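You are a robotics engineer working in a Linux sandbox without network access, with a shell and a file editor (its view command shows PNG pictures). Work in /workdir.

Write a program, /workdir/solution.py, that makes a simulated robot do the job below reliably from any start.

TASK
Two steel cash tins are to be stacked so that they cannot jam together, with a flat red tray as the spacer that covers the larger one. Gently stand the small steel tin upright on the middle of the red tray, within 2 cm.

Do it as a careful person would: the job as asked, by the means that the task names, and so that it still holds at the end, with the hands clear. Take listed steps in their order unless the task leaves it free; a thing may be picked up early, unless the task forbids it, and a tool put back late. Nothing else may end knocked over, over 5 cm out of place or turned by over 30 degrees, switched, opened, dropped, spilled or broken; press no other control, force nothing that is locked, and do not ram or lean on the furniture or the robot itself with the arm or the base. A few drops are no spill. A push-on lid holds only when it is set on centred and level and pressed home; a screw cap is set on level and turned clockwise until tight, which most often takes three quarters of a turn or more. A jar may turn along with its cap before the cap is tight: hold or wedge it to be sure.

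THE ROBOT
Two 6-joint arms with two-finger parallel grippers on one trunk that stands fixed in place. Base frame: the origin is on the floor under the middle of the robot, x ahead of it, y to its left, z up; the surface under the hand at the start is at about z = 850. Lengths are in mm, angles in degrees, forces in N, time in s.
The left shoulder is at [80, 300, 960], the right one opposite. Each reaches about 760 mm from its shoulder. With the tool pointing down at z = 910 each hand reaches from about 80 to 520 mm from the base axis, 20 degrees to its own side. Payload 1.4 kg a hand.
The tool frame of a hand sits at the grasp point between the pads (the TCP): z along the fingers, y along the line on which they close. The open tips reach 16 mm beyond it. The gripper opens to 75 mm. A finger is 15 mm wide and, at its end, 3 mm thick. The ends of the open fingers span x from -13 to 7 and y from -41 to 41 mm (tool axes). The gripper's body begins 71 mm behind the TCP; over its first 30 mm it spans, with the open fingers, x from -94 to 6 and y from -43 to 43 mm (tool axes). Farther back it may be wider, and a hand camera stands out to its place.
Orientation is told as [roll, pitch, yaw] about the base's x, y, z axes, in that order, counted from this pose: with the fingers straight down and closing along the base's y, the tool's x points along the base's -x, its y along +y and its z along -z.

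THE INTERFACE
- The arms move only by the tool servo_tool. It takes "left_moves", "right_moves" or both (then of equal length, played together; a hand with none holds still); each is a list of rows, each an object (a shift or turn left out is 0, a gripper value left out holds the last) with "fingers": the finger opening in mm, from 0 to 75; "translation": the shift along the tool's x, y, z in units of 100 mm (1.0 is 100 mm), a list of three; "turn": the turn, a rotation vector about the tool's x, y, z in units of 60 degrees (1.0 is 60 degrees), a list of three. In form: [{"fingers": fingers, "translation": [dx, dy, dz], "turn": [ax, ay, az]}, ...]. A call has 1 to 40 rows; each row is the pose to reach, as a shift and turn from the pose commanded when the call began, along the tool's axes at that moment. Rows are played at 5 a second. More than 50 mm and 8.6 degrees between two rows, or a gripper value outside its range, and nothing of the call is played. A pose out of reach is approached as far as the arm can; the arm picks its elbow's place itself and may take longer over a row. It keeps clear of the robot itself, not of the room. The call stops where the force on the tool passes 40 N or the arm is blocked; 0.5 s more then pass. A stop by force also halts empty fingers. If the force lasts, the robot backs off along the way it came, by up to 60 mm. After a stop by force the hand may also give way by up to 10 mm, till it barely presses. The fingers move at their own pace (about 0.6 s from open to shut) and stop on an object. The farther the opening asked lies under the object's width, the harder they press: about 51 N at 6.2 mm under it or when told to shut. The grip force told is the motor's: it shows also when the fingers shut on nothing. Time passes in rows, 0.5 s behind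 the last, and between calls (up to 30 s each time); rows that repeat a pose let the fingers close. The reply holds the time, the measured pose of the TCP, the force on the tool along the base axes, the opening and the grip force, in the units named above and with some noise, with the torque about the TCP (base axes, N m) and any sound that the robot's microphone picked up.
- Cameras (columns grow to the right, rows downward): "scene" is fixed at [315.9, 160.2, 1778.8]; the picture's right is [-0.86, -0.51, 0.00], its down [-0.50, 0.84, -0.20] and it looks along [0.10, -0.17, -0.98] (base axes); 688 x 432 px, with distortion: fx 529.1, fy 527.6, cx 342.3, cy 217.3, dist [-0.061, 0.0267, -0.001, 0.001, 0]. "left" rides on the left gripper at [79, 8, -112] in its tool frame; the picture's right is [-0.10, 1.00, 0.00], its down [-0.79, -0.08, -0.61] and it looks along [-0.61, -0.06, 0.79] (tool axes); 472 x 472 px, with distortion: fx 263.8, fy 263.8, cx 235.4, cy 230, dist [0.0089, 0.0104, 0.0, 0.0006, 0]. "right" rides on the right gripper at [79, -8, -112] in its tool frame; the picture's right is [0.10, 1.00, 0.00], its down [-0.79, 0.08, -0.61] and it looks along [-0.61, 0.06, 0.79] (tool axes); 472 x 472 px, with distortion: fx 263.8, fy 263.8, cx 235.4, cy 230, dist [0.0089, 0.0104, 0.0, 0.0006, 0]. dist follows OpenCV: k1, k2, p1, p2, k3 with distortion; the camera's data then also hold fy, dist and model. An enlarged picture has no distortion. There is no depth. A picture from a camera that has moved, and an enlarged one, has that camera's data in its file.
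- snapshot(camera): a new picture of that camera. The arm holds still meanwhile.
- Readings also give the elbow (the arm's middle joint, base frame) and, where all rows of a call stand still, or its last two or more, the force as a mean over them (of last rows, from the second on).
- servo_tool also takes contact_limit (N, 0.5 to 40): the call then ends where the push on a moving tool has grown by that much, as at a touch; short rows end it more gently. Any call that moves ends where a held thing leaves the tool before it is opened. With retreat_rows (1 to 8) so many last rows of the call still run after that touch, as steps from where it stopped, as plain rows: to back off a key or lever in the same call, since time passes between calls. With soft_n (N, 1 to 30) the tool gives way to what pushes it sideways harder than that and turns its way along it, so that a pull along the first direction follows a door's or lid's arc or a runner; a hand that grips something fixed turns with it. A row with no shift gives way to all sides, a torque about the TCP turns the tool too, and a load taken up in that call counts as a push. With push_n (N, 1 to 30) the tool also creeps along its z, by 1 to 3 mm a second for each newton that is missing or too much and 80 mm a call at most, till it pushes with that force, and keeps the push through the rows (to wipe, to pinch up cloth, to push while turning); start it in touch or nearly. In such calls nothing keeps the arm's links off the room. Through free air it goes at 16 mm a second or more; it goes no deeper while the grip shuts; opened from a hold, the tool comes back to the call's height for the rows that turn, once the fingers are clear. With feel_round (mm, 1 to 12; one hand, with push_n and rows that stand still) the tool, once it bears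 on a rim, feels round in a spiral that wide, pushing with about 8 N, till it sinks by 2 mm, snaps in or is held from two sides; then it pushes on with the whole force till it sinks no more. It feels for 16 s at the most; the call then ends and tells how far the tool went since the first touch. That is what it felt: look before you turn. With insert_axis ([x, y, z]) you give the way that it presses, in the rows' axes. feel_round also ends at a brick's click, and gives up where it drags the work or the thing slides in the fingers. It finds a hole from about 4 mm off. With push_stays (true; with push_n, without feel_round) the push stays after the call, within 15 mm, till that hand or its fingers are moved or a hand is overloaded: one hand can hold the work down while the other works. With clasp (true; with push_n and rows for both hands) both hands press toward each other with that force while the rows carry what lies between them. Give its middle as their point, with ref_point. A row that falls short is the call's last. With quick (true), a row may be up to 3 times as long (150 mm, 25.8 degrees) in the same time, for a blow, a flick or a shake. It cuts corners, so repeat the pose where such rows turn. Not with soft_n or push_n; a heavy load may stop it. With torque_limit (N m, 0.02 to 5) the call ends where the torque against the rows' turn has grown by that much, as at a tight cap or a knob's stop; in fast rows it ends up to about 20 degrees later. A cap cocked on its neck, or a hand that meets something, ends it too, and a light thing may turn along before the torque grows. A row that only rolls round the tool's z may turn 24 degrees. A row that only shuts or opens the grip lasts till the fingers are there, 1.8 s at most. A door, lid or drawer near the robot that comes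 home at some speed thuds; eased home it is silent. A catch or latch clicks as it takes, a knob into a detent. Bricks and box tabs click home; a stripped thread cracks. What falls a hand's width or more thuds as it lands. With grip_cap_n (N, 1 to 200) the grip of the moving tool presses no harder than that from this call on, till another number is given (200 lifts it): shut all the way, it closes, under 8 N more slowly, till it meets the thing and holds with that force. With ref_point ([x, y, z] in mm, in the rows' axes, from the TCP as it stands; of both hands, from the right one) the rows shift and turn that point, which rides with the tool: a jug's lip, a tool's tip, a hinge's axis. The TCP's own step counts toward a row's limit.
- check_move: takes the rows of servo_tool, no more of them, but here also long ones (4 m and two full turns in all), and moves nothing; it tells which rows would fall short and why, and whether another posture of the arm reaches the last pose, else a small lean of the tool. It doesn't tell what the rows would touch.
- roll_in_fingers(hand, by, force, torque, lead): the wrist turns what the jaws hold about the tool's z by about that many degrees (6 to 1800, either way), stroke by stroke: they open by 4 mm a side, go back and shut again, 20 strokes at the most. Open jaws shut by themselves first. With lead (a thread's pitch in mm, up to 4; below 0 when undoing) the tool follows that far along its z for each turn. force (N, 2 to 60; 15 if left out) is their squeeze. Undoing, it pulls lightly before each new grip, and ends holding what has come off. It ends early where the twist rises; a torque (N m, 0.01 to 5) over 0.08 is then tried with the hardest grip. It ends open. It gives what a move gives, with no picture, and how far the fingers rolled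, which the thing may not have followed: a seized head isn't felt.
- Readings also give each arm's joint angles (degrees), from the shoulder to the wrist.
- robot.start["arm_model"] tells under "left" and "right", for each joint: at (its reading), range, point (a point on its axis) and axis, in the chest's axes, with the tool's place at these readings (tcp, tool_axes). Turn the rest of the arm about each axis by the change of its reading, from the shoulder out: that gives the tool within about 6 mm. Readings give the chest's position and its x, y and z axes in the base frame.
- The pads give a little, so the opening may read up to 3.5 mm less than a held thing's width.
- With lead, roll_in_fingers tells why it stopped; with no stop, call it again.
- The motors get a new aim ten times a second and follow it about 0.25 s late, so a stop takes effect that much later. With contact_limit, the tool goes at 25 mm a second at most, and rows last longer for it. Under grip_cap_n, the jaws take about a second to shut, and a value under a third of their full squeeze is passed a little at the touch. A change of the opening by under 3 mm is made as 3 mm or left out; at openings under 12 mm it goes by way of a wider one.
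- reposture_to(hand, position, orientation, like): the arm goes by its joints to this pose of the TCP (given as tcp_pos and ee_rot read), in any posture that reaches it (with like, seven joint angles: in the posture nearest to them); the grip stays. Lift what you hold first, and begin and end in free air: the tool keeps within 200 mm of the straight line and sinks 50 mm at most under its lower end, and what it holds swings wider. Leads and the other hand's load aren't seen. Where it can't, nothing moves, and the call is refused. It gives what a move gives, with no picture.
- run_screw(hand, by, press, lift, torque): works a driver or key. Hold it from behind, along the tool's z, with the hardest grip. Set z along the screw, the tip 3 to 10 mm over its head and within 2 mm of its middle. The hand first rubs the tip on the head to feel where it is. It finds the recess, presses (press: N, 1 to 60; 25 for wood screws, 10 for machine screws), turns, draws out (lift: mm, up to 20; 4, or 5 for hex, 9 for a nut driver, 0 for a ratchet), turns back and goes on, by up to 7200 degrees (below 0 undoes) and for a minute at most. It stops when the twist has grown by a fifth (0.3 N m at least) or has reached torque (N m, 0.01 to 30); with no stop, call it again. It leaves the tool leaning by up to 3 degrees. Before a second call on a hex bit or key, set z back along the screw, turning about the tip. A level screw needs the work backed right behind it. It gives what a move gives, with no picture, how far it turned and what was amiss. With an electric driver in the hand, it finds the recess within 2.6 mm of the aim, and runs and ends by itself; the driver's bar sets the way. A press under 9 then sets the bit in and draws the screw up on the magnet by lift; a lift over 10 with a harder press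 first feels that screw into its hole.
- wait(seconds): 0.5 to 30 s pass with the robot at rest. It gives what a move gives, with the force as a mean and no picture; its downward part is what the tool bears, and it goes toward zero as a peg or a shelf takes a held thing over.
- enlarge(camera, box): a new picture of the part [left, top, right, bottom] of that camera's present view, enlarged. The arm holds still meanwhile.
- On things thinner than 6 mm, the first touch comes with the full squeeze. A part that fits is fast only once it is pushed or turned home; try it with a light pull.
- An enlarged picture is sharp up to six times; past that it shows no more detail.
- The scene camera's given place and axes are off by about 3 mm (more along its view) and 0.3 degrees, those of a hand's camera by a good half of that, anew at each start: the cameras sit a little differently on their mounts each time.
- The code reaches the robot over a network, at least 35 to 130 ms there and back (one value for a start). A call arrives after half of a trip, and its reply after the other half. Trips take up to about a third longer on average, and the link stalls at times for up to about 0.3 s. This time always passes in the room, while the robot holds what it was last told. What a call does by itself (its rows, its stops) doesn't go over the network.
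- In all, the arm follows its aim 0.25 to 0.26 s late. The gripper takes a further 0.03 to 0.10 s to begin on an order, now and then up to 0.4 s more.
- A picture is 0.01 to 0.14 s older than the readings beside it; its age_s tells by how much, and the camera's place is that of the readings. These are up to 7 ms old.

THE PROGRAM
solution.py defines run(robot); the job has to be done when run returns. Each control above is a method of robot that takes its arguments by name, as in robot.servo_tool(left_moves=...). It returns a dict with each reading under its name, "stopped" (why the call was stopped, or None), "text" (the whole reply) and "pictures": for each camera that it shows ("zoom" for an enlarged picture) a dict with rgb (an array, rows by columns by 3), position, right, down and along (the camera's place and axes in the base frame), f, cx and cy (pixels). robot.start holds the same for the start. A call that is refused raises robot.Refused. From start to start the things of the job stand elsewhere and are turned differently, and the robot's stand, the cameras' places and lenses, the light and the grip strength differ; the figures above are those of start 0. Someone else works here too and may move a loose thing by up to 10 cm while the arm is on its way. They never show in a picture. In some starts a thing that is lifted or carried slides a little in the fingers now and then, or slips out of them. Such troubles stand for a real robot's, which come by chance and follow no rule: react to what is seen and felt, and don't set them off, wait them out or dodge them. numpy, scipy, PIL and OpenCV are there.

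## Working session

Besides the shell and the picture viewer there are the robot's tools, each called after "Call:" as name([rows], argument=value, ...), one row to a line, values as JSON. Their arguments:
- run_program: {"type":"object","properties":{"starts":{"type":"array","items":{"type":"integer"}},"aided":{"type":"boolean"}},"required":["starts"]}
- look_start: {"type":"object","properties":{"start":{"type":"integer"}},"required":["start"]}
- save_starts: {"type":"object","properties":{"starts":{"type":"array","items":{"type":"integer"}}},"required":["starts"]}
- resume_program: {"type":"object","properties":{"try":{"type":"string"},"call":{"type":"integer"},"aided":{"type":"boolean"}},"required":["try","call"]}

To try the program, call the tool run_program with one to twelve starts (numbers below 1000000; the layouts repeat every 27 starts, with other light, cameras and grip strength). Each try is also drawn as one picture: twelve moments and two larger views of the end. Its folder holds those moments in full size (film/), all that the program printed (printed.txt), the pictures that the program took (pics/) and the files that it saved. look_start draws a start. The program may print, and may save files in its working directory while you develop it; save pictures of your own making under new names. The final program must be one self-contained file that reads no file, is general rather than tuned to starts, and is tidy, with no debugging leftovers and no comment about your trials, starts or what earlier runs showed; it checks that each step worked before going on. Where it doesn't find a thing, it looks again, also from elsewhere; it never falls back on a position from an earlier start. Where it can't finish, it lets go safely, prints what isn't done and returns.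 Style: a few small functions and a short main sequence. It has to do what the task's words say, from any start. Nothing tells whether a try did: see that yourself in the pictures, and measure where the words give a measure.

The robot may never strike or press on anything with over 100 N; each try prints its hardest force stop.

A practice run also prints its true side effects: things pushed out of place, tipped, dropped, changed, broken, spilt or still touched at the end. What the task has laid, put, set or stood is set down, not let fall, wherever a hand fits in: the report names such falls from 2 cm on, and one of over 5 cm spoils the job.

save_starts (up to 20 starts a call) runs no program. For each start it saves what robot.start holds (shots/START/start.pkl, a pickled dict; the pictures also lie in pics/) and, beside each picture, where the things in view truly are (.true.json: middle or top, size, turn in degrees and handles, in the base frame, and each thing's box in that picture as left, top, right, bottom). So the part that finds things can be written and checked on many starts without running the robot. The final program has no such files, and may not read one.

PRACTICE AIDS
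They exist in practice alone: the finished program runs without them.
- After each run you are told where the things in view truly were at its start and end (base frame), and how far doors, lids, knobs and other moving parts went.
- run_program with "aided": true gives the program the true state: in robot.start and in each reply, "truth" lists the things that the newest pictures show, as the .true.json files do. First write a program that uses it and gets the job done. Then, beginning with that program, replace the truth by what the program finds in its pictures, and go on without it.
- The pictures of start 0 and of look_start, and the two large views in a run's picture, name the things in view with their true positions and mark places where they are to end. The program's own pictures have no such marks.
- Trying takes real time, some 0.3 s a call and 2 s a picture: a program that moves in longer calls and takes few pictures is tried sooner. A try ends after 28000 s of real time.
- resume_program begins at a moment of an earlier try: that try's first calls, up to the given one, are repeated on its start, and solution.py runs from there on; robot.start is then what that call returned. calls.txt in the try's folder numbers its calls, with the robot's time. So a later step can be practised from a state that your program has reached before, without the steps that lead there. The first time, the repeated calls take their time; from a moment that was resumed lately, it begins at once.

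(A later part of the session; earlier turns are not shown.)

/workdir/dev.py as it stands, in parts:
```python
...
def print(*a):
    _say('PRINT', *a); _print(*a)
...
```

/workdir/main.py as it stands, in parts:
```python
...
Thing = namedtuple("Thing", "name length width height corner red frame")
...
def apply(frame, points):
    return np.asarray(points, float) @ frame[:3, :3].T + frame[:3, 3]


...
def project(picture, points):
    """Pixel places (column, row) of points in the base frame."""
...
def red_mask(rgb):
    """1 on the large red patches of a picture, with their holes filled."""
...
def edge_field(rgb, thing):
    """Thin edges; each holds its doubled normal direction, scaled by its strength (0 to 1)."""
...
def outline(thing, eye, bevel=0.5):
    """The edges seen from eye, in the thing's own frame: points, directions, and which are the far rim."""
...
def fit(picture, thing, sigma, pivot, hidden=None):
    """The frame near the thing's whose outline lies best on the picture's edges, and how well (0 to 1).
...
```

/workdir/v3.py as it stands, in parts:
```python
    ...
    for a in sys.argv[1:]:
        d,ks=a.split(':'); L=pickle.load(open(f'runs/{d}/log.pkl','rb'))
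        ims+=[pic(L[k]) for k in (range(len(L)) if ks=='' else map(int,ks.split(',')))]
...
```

View /workdir/pics/a.png

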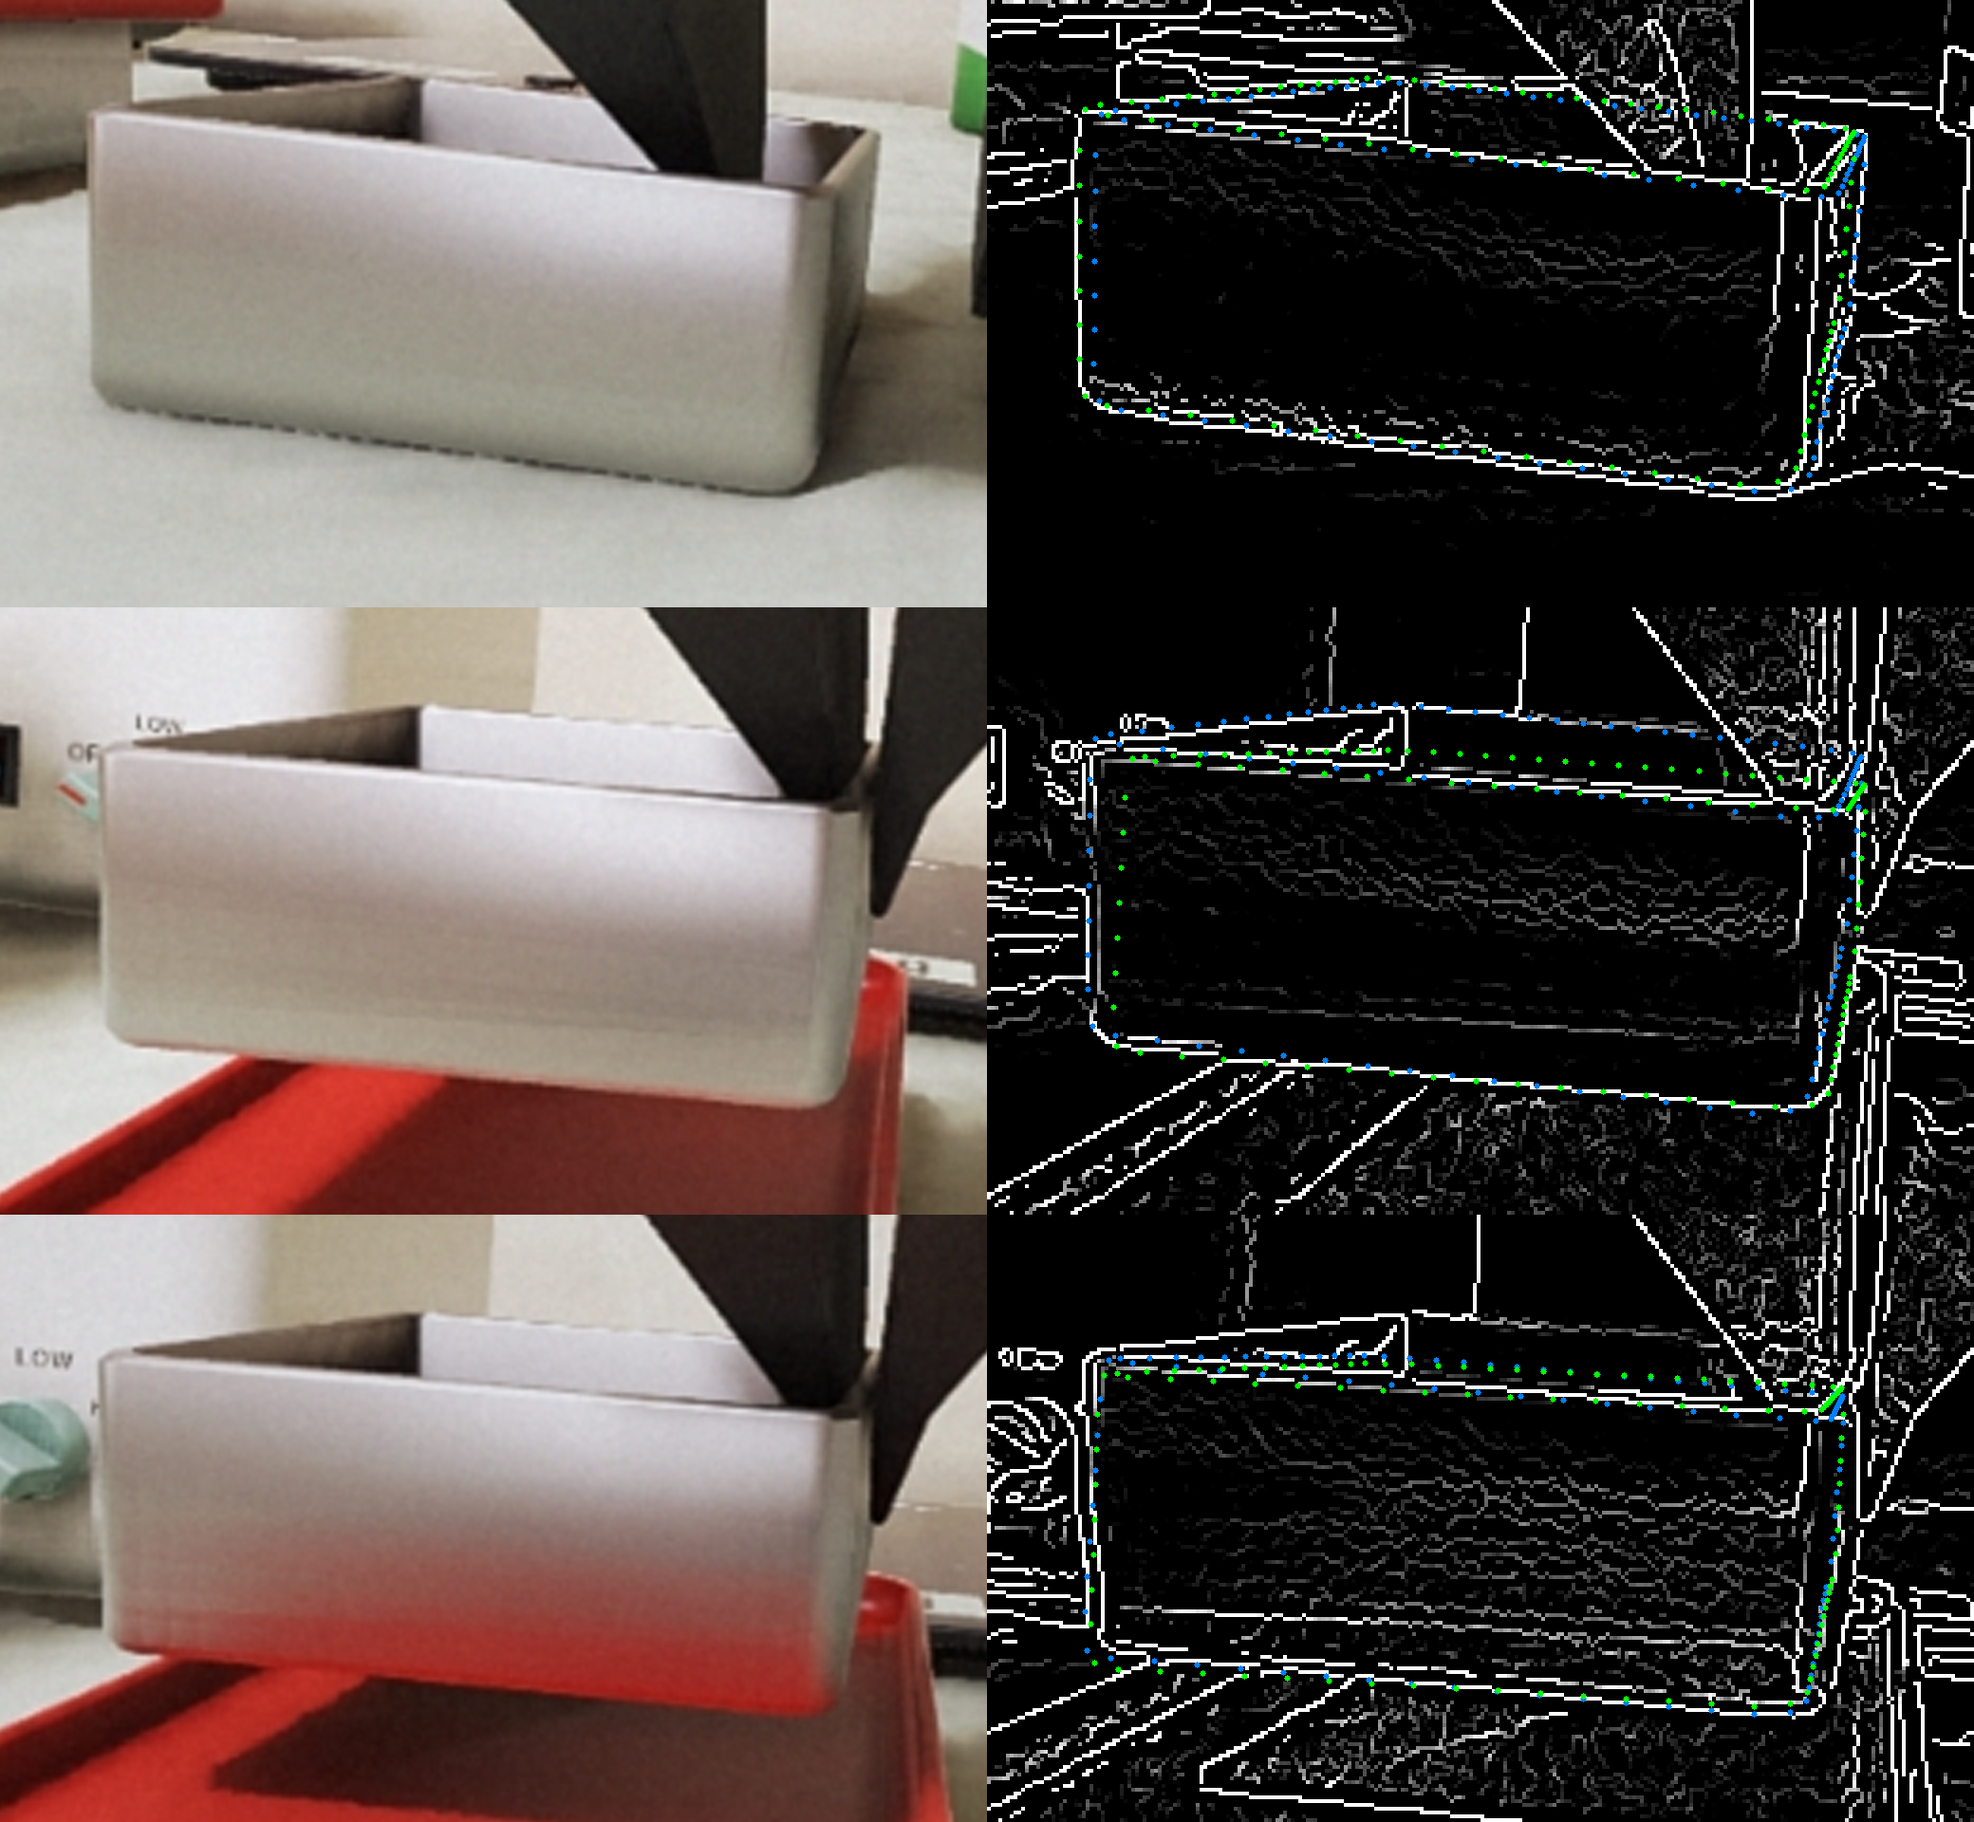

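```bash
cd /workdir; python - <<'E'
import pickle,glob
L=pickle.load(open(sorted(glob.glob('runs/007_*'))[0]+'/log.pkl','rb')); print(L[0][1][:-1],L[1][1][:-1])
E
sed -i 's/th=M.Thing(\*th);/th=(M.TIN if th[0]=="tin" else M.TRAY)._replace(length=th[1],width=th[2],frame=th[-1]);/' t_refit.py; time python t_refit.py 007 009
```

```text
('tray', 160.0, 110.0, 12.0, 12.0, True, 0.35) ('tin', 68.0, 84.0, 34.0, 6.0, False, 0.45)
007_start11 1 tin 5.0 0.29 0.30 [ 5.9  6.3 -0.1] [-0.   0.1 -6.9]
007_start11 2 tin 5.0 0.25 0.38 [-0.7  0.5 -0.1] [ 0.2  0.  -2.1]
007_start11 5 tin 3.0 0.66 0.73 [-0.8  0.5  0.4] [-0.7  0.4 -0.4]
007_start14 1 tin 5.0 0.23 0.32 [-0.3 -0.2  0.1] [-0.2  0.  -4.8]
007_start14 2 tin 5.0 0.20 0.23 [-13.3  -3.5   0.1] [ 0.1 -0.1  3.2]
007_start14 3 tin 5.0 0.69 0.77 [-1.3  0.2  0.2] [ 0.  -0.1 -0. ]
007_start14 4 tin 6 0.69 0.72 [ 0.8  0.4 -0.3] [ 0.8 -0.4  1.6]
007_start14 8 tin 3 0.73 0.76 [-0.7  0.6  0.2] [0.1 0.3 0.6]
007_start14 10 tin 3 0.67 0.71 [-0.6  0.7  0. ] [-0.1  0.2  0.7]
007_start14 13 tin 5.0 0.82 0.87 [ 0.4  0.6 -0. ] [ 0.1  0.  -0. ]
007_start17 1 tin 5.0 0.35 0.42 [ 0.8 -1.3 -0. ] [-0.   0.1  1.6]
007_start17 2 tin 5.0 0.24 0.23 [ -2.1 -10.8   0.1] [-0.   0.  -1.8]
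007_start17 4 tin 6 0.71 0.75 [ 1.8 -0.3 -0.8] [ 1.8 -0.3  2.5]
007_start17 6 tin 3.0 0.64 0.70 [-0.4  0.6  0.1] [0.4 0.1 0.7]
007_start17 7 tin 3 0.70 0.76 [-1.1  0.9  0.4] [0.2 0.3 1. ]
007_start17 9 tin 3 0.68 0.72 [-1.2  1.1  0.3] [-0.4  0.2 -1. ]
007_start17 11 tray 5.0 0.84 0.88 [-0.3 -0.3  0.7] [-0.   0.   0.2]
007_start18 1 tin 5.0 0.29 0.40 [-6.3  0.2 -0.1] [-0.   0.2 -4.6]
007_start18 4 tin 6 0.73 0.80 [-1.8 -1.3  1.1] [-0.5  0.4 -1.9]
007_start18 5 tin 3.0 0.61 0.76 [-2.8 -1.9  0.9] [-0.2  0.5 -2.8]
007_start18 6 tin 3.0 0.62 0.71 [-1.8 -1.6  0.5] [-0.3 -0.3 -1.9]
007_start18 7 tin 3.0 0.63 0.73 [-1.9 -1.5  0.5] [-0.4 -0.  -1.7]
007_start18 8 tin 3 0.63 0.68 [-1.  -0.8  0.2] [ 0.1  0.3 -0.3]
007_start18 11 tray 3.0 0.76 0.82 [ 4.2 -0.  -0.1] [-0.1  0.2 -0. ]
007_start18 12 tray 5.0 0.41 0.53 [-0.4  0.8  0.4] [-0.1 -0.1 -0.5]
007_start19 0 tray 5.0 0.87 0.91 [ 0.1  0.1 -0.3] [-0.   0.2  0.2]
007_start19 1 tin 5.0 0.23 0.28 [-0.3 -5.4  0.1] [ 0.  -0.1 -0.3]
007_start19 2 tin 5.0 0.25 0.29 [0.6 9.7 0.3] [-0. -0.  0.]
007_start19 4 tin 6 0.60 0.62 [-1.  -0.1  0.1] [-1.9  0.6 -1.9]
007_start19 5 tin 6 0.60 0.62 [ 3.2 -1.  -1.5] [-0.7 -0.4 -0. ]
007_start19 6 tin 3.0 0.62 0.65 [-1.1  0.3  0.5] [-0.   0.2 -0.4]
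007_start19 8 tin 3.0 0.63 0.66 [-0.5  0.7  0. ] [-0.1 -0.  -0.8]
007_start19 16 tin 5.0 0.71 0.78 [ 0.5  0.7 -0.5] [-0.1 -0.1  0.7]
007_start2 1 tin 5.0 0.26 0.31 [-3.2  1.2  0.1] [ 0.   0.  -3.8]
007_start2 2 tin 5.0 0.28 0.33 [ 1.6 -1.6  0.1] [-0.  -0.   3.5]
007_start2 3 tin 5.0 0.80 0.85 [-0.1 -0.4  0.1] [-0.1 -0.   0.6]
007_start2 8 tin 3 0.65 0.72 [-1.   0.9  0.1] [ 0.1  0.3 -0.4]
007_start2 11 tray 3.0 0.88 0.92 [2.1 0.  0. ] [ 0.3  0.2 -0. ]
007_start23 0 tray 5.0 0.63 0.67 [-0.1  0.6  0.6] [ 0.1 -0.  -0.1]
007_start23 1 tin 5.0 0.31 0.43 [-1.9  0.1 -0. ] [ 0.   0.1 -2.1]
007_start23 2 tin 5.0 0.30 0.38 [-0.3 -2.  -0.5] [-0.3  0.1  1.5]
007_start23 5 tin 3.0 0.71 0.79 [-0.8 -0.3 -0.3] [ 0.4  0.6 -0.7]
007_start23 6 tin 3.0 0.69 0.74 [-1.2 -0.8  0.4] [-0.5 -0.3 -0.6]
007_start23 7 tin 3 0.70 0.76 [-1.5 -0.9  0.5] [-0.5  0.2 -0.8]
007_start23 9 tin 3 0.66 0.72 [-1.3 -0.4  0.3] [-0.3  0.6 -1.8]
007_start23 10 tray 3.0 0.82 0.84 [ 3.2 -0.1 -0.3] [ 0.6 -0.1 -0. ]
007_start23 11 tray 5.0 0.64 0.67 [-0.   0.1  0.6] [ 0.  -0.1 -0. ]
007_start23 12 tin 5.0 0.78 0.86 [ 0.3 -0.6 -0.3] [ 0.  -0.  -0.4]
007_start3 1 tin 5.0 0.37 0.40 [-3.2 -0.4  0.2] [-0.  -0.2 -0.5]
007_start3 2 tin 5.0 0.38 0.42 [-0.3  0.5  0. ] [0.  0.  0.6]
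007_start3 3 tin 5.0 0.83 0.94 [-0.5  1.9  0.1] [-0.2 -0.   0.4]
007_start3 5 tin 3.0 0.65 0.73 [-2.7  1.4  0.9] [-0.8  0.7 -1.7]
007_start3 6 tin 3.0 0.69 0.75 [-0.9  0.7  0.3] [-0.2  0.1 -0.7]
007_start3 12 tin 3 0.69 0.73 [-1.2  0.8  0.3] [0.3 0.4 0.3]
007_start3 13 tray 3.0 0.89 0.91 [ 2.8  0.  -0.2] [-0.   0.1  0. ]
007_start3 14 tin 3 0.70 0.73 [-1.   0.8  0.3] [0.1 0.3 0.3]
007_start3 17 tin 5.0 0.63 0.87 [ 0.1  1.3 -0. ] [-0.1  0.  -0. ]
007_start4 2 tin 5.0 0.21 0.25 [1.6 0.9 0.1] [ 0. -0. -2.]
007_start4 5 tin 3.0 0.65 0.79 [-4.6  1.8  1.8] [-0.9  0.7 -1.9]
007_start4 6 tin 3.0 0.58 0.76 [-3.3  3.1  0.7] [-0.2  0.3 -3. ]
007_start4 7 tin 3.0 0.73 0.78 [-0.9  0.4  0.2] [-0.   0.  -0.3]
007_start4 8 tin 3 0.70 0.74 [-0.8  0.8  0.1] [0.2 0.2 0.9]
007_start5 0 tray 5.0 0.82 0.89 [ 0.2  0.1 -0.6] [-0.1  0.3  0. ]
007_start5 1 tin 5.0 0.25 0.26 [ 0.2 -6.5  0.1] [ 0.1 -0.1 -0.2]
007_start5 2 tin 5.0 0.26 0.34 [ 0.9 -0.8 -0.3] [0.1 0.  1.6]
007_start5 5 tin 3.0 0.68 0.72 [-1.1  0.3  0.4] [0.5 0.2 0.3]
007_start5 6 tin 3.0 0.64 0.67 [ 1.4 -0.9 -0.6] [ 1.2 -0.1  2.1]
007_start5 7 tin 3.0 0.61 0.67 [0.  0.5 0.1] [ 0.1 -0.4  0.7]
007_start5 15 tray 5.0 0.81 0.88 [ 0.2  0.2 -0.6] [-0.1  0.3  0. ]
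007_start5 16 tin 5.0 0.76 0.79 [ 0.5  0.2 -0.3] [-0.2  0.   0.6]
007_start6 0 tray 5.0 0.84 0.89 [-0.5 -0.2  0.4] [-0.  -0.2 -0.1]
007_start6 1 tin 5.0 0.19 0.23 [ 0.8 -0.  -0. ] [ 0.  -0.1 -1.6]
007_start6 2 tin 5.0 0.22 0.37 [-0.2 -2.2  0. ] [ 0.  -0.2 -3.8]
007_start6 3 tin 5.0 0.80 0.86 [-0.8  0.1 -0.2] [-0.   0.1  0.5]
007_start6 12 tin 5.0 0.78 0.83 [ 0.2  0.6 -0.2] [-0.1 -0.1  0. ]
007_start9 1 tin 5.0 0.47 0.50 [-2.9 -0.  -0.1] [-0.1 -0.1  0. ]
007_start9 3 tin 5.0 0.86 0.94 [-0.8  1.8 -0.1] [ 0.2  0.  -0.1]
007_start9 5 tin 3.0 0.71 0.80 [-0.2 -0.2 -0.5] [ 0.7 -0.7 -0.8]
007_start9 6 tin 3.0 0.69 0.73 [-1.2 -0.9  0.1] [-0.4  0.3 -1.4]
007_start9 9 tin 3 0.66 0.71 [-1.2 -0.4  0.1] [ 0.3  0.6 -0.4]
009_start101 1 tin 5.0 0.77 0.82 [-0.7 -0.   2.2] [ 0.  -0.2  0.4]
009_start101 3 tin 3.0 0.66 0.71 [-1.1  0.7  0.4] [0.2 0.1 0.1]
009_start101 10 tin 5.0 0.80 0.89 [-0.9 -0.5  4.4] [-0.1  0.1 -0.7]
009_start1010 1 tin 5.0 0.79 0.82 [-3.2 -1.  11.2] [-0.1  0.1  0.5]
009_start1010 3 tin 3.0 0.69 0.74 [-1.   0.3  0.4] [-0.3  0.2 -0.1]
009_start1010 8 tray 3.0 0.87 0.90 [ 4.3 -0.   0.9] [ 0.8 -0.6 -0.1]
009_start1010 9 tin 3 0.71 0.76 [-1.   0.7  0.1] [-0.2  0.5  0.1]
009_start1010 12 tin 5.0 0.76 0.81 [-1.1 -0.5  4.2] [-0.1 -0.1  0.2]
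009_start1111 1 tin 5.0 0.85 0.95 [-0.8  0.   0.2] [0.  0.1 0.9]
009_start1111 3 tin 3.0 0.62 0.73 [-2.2  1.1  1. ] [-1.1  0.4 -1.3]
009_start1111 4 tin 3.0 0.72 0.76 [-0.6  0.5 -0.1] [-0.2  0.4 -0.1]
009_start1111 7 tin 3 0.70 0.73 [-0.8  0.7  0.2] [0.3 0.1 0.4]
009_start1111 11 tray 5.0 0.93 0.97 [ 0.4 -0.5  2.1] [-0.1  0.  -0.1]
009_start1111 12 tin 5.0 0.84 0.93 [-0.8  2.  -4.5] [-0.1 -0.   0.6]
009_start1212 0 tray 5.0 0.73 0.91 [-2.2  0.3  8.1] [-0.2  0.3 -0.1]
009_start1212 1 tin 5.0 0.66 0.78 [ 6.2 -4.2 -1.8] [0.1 0.  0. ]
009_start1212 2 tin 6 0.67 0.70 [ 1.  -1.5 -0.7] [-1.7  0.1 -2.9]
009_start1212 3 tin 3.0 0.68 0.74 [-0.6  0.5  0.4] [-0.   0.1 -0.9]
009_start1212 5 tin 3.0 0.62 0.69 [-1.7  2.   0.3] [-0.9  0.3 -2.6]
009_start1212 10 tray 5.0 0.74 0.92 [-2.1 -0.1  7.8] [0.  0.2 0.2]
009_start1212 11 tin 5.0 0.84 0.90 [-3.   0.9 13. ] [-0.3 -0.  -0.1]
009_start202 1 tin 5.0 0.77 0.88 [  5.    1.  -13.3] [ 0.  -0.1 -0.1]
009_start202 3 tin 3.0 0.59 0.67 [-1.8  1.1  0.9] [0.5 0.4 0.7]
009_start202 6 tin 3 0.64 0.70 [-0.6  0.5  0.1] [ 0.7 -0.1  1.9]
009_start202 8 tin 3 0.66 0.70 [-0.4  0.2  0.1] [0.2 0.  1.4]
009_start202 10 tin 3 0.62 0.67 [-0.7  0.5  0.2] [0.5 0.  1.7]
009_start202 13 tin 5.0 0.69 0.73 [-2.4  0.5  5.6] [-0.1 -0.   0.7]
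009_start303 1 tin 5.0 0.69 0.79 [-4.8 -0.1 14.5] [-0.1 -0.  -0.2]
009_start303 2 tin 5.0 0.31 0.39 [ 0.2  0.3 -1.9] [0.2 0.  1.8]
009_start303 4 tin 3.0 0.67 0.72 [-1.   0.5  0.4] [-0.8  0.3 -1. ]
009_start303 11 tin 5.0 0.73 0.81 [0.3 0.5 0.3] [-0.1 -0.2  0.3]
009_start404 1 tin 5.0 0.87 0.88 [ 0.7  0.1 -3.4] [-0.  -0.   0.1]
009_start404 2 tin 6 0.68 0.75 [ 0.5 -0.4 -0.2] [-0.5 -1.7 -1.9]
009_start404 3 tin 3.0 0.59 0.75 [-2.  -2.   0.6] [-0.3 -1.  -2.9]
009_start404 4 tin 3.0 0.55 0.71 [-3.8 -3.1  0.7] [-0.4  0.3 -2.8]
009_start404 5 tin 3.0 0.56 0.71 [-3.3 -2.5  1. ] [ 0.2  0.8 -2.2]
009_start404 8 tin 3 0.64 0.70 [-1.1 -0.6  0.8] [-0.7 -0.  -0.9]
009_start404 13 tin 5.0 0.78 0.93 [0.3 0.8 0.3] [-0.1 -0.1  0.3]
009_start505 0 tray 5.0 0.69 0.73 [-0.5 -0.2  1.3] [0.  0.3 0. ]
009_start505 2 tin 6 0.72 0.75 [ 0.8 -0.3 -0.8] [ 0.4  0.6 -0.6]
009_start505 3 tin 6 0.74 0.75 [-2.6  0.7  1. ] [-1.4  0.2 -1.1]
009_start505 5 tin 3.0 0.71 0.74 [ 0.4  0.2 -0.3] [ 0.6 -0.4 -0.1]
009_start505 6 tin 3.0 0.70 0.71 [-2.2  1.8  0.3] [-0.4  0.3 -2.5]
009_start505 9 tin 3 0.69 0.75 [-1.1  1.   0.2] [0.2 0.4 0.1]
009_start505 14 tin 5.0 0.76 0.79 [0.  0.3 0.5] [ 0.  -0.1  0.4]
009_start606 0 tray 5.0 0.73 0.96 [-2.7  0.5  7.6] [0.1 0.2 0.2]
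009_start606 1 tin 5.0 0.71 0.81 [-1.   1.8  2.6] [-0.   0.1  1.2]
009_start606 2 tin 6 0.59 0.62 [-0.8  5.5  0.4] [-1.   0.5 -2.3]
009_start606 3 tin 3.0 0.53 0.59 [ 4.2 -1.3 -1. ] [-1.  -0.5 -0.2]
009_start606 5 tin 3.0 0.54 0.60 [-1.6  1.5  0.3] [-0.1  0.2 -1.6]
009_start606 13 tray 5.0 0.78 0.97 [-2.5  0.6  6.7] [0.1 0.1 0.1]
009_start606 14 tin 5.0 0.71 0.86 [-3.7  0.5 11. ] [-0.1  0.1 -0.4]
009_start707 0 tray 5.0 0.83 0.98 [0.1 0.3 6.1] [-0.  -0.   0.1]
009_start707 2 tin 6 0.66 0.73 [-2.7  1.   1.6] [0.8 0.8 1.5]
009_start707 3 tin 3.0 0.64 0.73 [-2.8  1.8  1.4] [-0.8  0.5  0.3]
009_start707 5 tin 3.0 0.62 0.66 [-0.5  0.6  0.4] [ 0.3 -0.2  0.3]
009_start707 6 tin 3 0.69 0.73 [-0.9  0.8  0.1] [0.1 0.4 0.9]
009_start707 8 tin 3 0.69 0.74 [-0.9  0.8  0.1] [-0.1  0.5  0.4]
009_start707 12 tray 5.0 0.86 0.98 [0.1 0.3 5.1] [-0.1  0.   0.1]
009_start707 13 tin 5.0 0.88 0.95 [-0.2  2.1  5. ] [-0.1 -0.1  0.9]
009_start808 1 tin 5.0 0.72 0.73 [-1.1 -0.3  3.5] [0.  0.1 0.2]
009_start808 3 tin 3.0 0.71 0.77 [-1.7  0.3  0.8] [0.  0.6 0.2]
009_start808 5 tin 3.0 0.67 0.74 [-0.8  1.   0.2] [ 0.3  0.1 -0.4]
009_start808 6 tin 3 0.69 0.73 [-1.   0.6  0.2] [-0.3  0.7  0.6]
009_start909 1 tin 5.0 0.92 0.94 [ 0.5  0.3 -3.7] [-0.1 -0.1 -0.3]
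009_start909 2 tin 5.0 0.38 0.40 [ 2.7 -2.6 -8.3] [ 0.1  0.  -4.4]
009_start909 3 tin 5.0 0.34 0.41 [  2.6  -4.5 -11.6] [ 0.1 -0.3 -0.8]
009_start909 5 tin 3.0 0.73 0.80 [ 0.  -0.1 -0.3] [-0.1 -0.9  0. ]
009_start909 6 tin 3.0 0.68 0.75 [-1.2 -1.1  0.4] [-0.3  0.  -1. ]
009_start909 7 tin 3.0 0.69 0.78 [-2.1 -1.4  0.5] [-0.2  0.2 -1.1]
009_start909 8 tin 3 0.52 0.71 [-3.1 -0.5  4.4] [ 0.2 -5.2 -0.5]
009_start909 10 tin 3 0.50 0.71 [-3.  -2.8  4.7] [-0.5 -5.8 -1.8]
009_start909 12 tin 3 0.45 0.69 [-3.3 -2.9  4.6] [ 1.8 -5.1 -0.6]
009_start909 14 tin 5.0 0.86 0.94 [ 0.8 -0.1 -3. ] [-0.1 -0.1  1.2]
009_start909 15 tin 6 0.78 0.81 [-0.8 -0.8  0.4] [-0.9  0.3  0.3]
009_start909 16 tin 3.0 0.69 0.81 [-0.4 -0.7 -0.6] [-0.   0.4 -0.7]
009_start909 17 tin 3.0 0.67 0.75 [-1.6 -1.1  0.2] [-0.3  0.4 -1.2]
009_start909 18 tin 3 0.54 0.72 [-2.9 -3.3  3.9] [ 0.5 -4.6 -0.4]
009_start909 20 tin 3 0.52 0.71 [-2.3 -2.4  4.1] [ 0.2 -4.9 -1.9]
009_start909 22 tin 3 0.51 0.69 [-2.  -1.6  4. ] [-0.5 -5.2 -1.6]
009_start909 25 tin 5.0 0.80 0.88 [0.  0.6 0.2] [-0.2 -0.   0.6]
346 time 0.6588482703641617 mean gain 0.03921349517880141
real	2m0.074s
user	3m37.319s
sys	0m11.162s
```

```bash
cd /workdir; cat > t_scene.py <<'E'
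import os; os.environ['OMP_NUM_THREADS']='1'; os.environ['OPENBLAS_NUM_THREADS']='1'
import pickle,sys,glob,time,numpy as np,cv2
from multiprocessing import Pool
import main as M
np.set_printoptions(precision=1,suppress=True,linewidth=200)
def job(d):
    cv2.setNumThreads(1)
    L=pickle.load(open(d+'/log.pkl','rb')); out=[]
    for k,(p,th,sig,piv,hid,fr,sc,n) in enumerate(L):
        if sig[3]>0.3: continue
        th=(M.TIN if th[0]=="tin" else M.TRAY)._replace(length=th[1],width=th[2],frame=th[-1])
        f2,s2=M.fit(p,th,M.LEVEL,piv,hid)
        ray=f2[:3,3]-p['position']; q=f2[:3,3]+ray/ray[2]*(th.frame-f2)[2,3]
        out.append('%s%.2f'%(th.name[:2],s2)+(' (%.0f %.0f dz%.0f)'%(q[0],q[1],f2[2,3]-q[2]) if s2>.52 else ''))
    return d[5:]+' '+' '.join(out)
if __name__=='__main__':
    ds=[d for a in sys.argv[1:] for d in sorted(glob.glob(f'runs/{a}*'))]
    print(*Pool(2).map(job,ds),sep='\n')
E
python t_scene.py 007 009; python - <<'E'
import pickle,cv2,numpy as np
from main import *
p=pickle.load(open('runs/007_start18/log.pkl','rb'))[12][0]
q=pickle.load(open('runs/007_start23/log.pkl','rb'))[0][0]
cv2.imwrite('pics/a.png',np.vstack([np.hstack([x['rgb'][:,:,::-1],np.dstack([np.uint8(red_mask(x['rgb'])*255)]*3)]) for x in (p,q)]))
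E
```

```text
007_start11 tr0.90 (551 204 dz2) ti0.30 ti0.38 ti0.87 (511 13 dz1) tr0.93 (551 204 dz2) ti0.89 (557 205 dz1)
007_start14 tr0.83 (497 150 dz7) ti0.37 ti0.28 ti0.80 (456 -41 dz6) tr0.85 (497 150 dz5) ti0.91 (500 150 dz8)
007_start17 tr0.96 (504 154 dz8) ti0.44 ti0.31 ti0.88 (464 -36 dz-9) tr0.97 (504 154 dz5) ti0.89 (507 157 dz5)
007_start18 tr0.86 (504 47 dz15) ti0.40 ti0.35 ti0.81 (465 -145 dz-2) tr0.85 (504 47 dz15) ti0.81 (508 51 dz-4)
007_start19 tr0.92 (547 150 dz-3) ti0.28 ti0.29 ti0.83 (506 -39 dz-0) tr0.93 (548 150 dz-4) ti0.79 (552 151 dz-4)
007_start2 tr0.84 (549 98 dz5) ti0.36 ti0.35 ti0.85 (508 -92 dz-1) tr0.82 (549 98 dz4) ti0.82 (554 97 dz4)
007_start23 tr0.89 (502 54 dz9) ti0.44 ti0.42 ti0.90 (461 -137 dz-6) tr0.88 (502 54 dz9) ti0.93 (504 55 dz11)
007_start3 tr0.87 (546 103 dz-1) ti0.40 ti0.43 ti0.94 (506 -86 dz-0) tr0.88 (546 103 dz-1) ti0.87 (544 102 dz-0)
007_start4 tr0.93 (547 99 dz5) ti0.27 ti0.25 ti0.77 (506 -90 dz-10) tr0.92 (547 99 dz4) ti0.82 (552 97 dz4)
007_start5 tr0.94 (547 98 dz-5) ti0.26 ti0.34 ti0.88 (506 -92 dz-3) tr0.92 (547 98 dz-5) ti0.80 (549 97 dz-3)
007_start6 tr0.92 (555 146 dz3) ti0.26 ti0.38 ti0.86 (515 -45 dz2) tr0.78 (555 145 dz3) ti0.83 (558 146 dz-2)
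007_start9 tr0.98 (546 54 dz4) ti0.62 (488 -310 dz30) ti0.43 ti0.95 (506 -137 dz1) tr0.98 (546 54 dz4) ti0.94 (550 52 dz6)
009_start101 tr0.87 (500 159 dz4) ti0.82 (461 -31 dz-1) tr0.88 (500 159 dz4) ti0.89 (506 159 dz6)
009_start1010 tr0.84 (557 199 dz5) ti0.82 (517 9 dz6) tr0.89 (557 200 dz6) ti0.81 (562 200 dz8)
009_start1111 tr0.97 (543 95 dz3) ti0.95 (503 -95 dz-1) tr0.97 (543 95 dz3) ti0.93 (545 97 dz-1)
009_start1212 tr0.91 (549 98 dz10) ti0.78 (516 -98 dz-11) tr0.92 (549 98 dz10) ti0.90 (554 98 dz9)
009_start202 tr0.86 (500 198 dz3) ti0.88 (459 8 dz-9) tr0.87 (500 198 dz3) ti0.73 (505 199 dz2)
009_start303 tr0.87 (554 148 dz4) ti0.79 (513 -42 dz9) ti0.39 tr0.88 (554 148 dz2) ti0.81 (558 148 dz2)
009_start404 tr0.96 (504 44 dz3) ti0.88 (465 -146 dz-6) tr0.96 (504 44 dz2) ti0.93 (509 45 dz3)
009_start505 tr0.73 (545 151 dz2) ti0.79 (505 -39 dz-2) tr0.77 (545 151 dz1) ti0.79 (552 155 dz-4)
009_start606 tr0.96 (557 151 dz10) ti0.81 (516 -38 dz-5) tr0.97 (558 151 dz9) ti0.86 (563 151 dz11)
009_start707 tr0.98 (553 98 dz8) ti0.79 (512 -91 dz-0) tr0.98 (553 98 dz7) ti0.95 (558 100 dz-1)
009_start808 tr0.88 (502 150 dz-3) ti0.73 (462 -40 dz2) tr0.90 (502 150 dz-3) ti0.76 (505 150 dz0)
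009_start909 tr0.96 (499 49 dz0) ti0.94 (460 -140 dz-5) ti0.40 ti0.41 tr0.95 (499 49 dz0) ti0.94 (463 -138 dz-4) tr0.95 (499 49 dz0) ti0.88 (501 48 dz4)
```

View /workdir/pics/a.png

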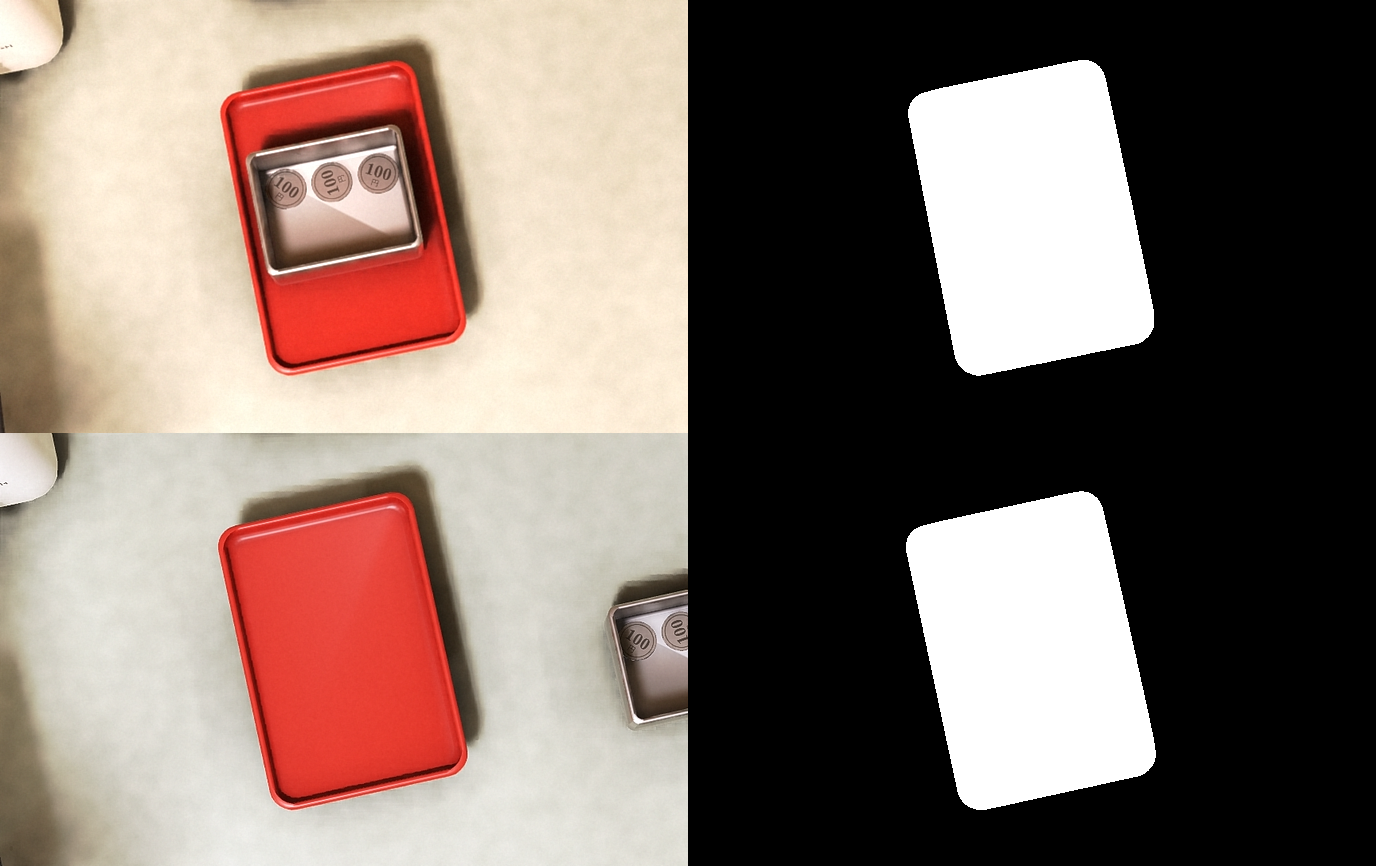

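```bash
cd /workdir; cat > v5.py <<'E'
import pickle,sys,numpy as np,cv2
from main import *
ims=[]
for a in sys.argv[1:]:
    d,k=a.split(':'); p,th,sig,piv,hid,fr,sc,n=pickle.load(open(f'runs/{d}/log.pkl','rb'))[int(k)]; th=Thing(*th)
    f2,s2=fit(p,th,sig,piv,hid)
    im=p['rgb'][:,:,::-1].copy(); S=3
    E=np.dstack([np.uint8(np.linalg.norm(edge_field(p['rgb'],th),axis=-1)*255)]*3)
    im=cv2.resize(im,None,fx=S,fy=S,interpolation=cv2.INTER_CUBIC);E=cv2.resize(E,None,fx=S,fy=S,interpolation=cv2.INTER_NEAREST)
    for f,c in ((th.frame,(255,128,0)),(f2,(0,255,0))):
        pts,_,_=outline(th,apply(inv(f),p['position']))
        for u,v in project(p,apply(f,pts)): cv2.circle(E,(int(round(u*S+1)),int(round(v*S+1))),3,c,-1)
    u,v=project(p,apply(f2,[0,0,17])).astype(int); u=max(u,130);v=max(v,110)
    ims.append(np.hstack([x[(v-110)*S:(v+110)*S,(u-130)*S:(u+130)*S] for x in (im,E)])); print(a,sc,s2)
cv2.imwrite('pics/a.png',np.vstack(ims))
E
python v5.py 009_start1212:1 009_start202:13
```

```text
009_start1212:1 0.6644357885961742 0.7836444017467242
009_start202:13 0.689720443606611 0.7283299637824955
```

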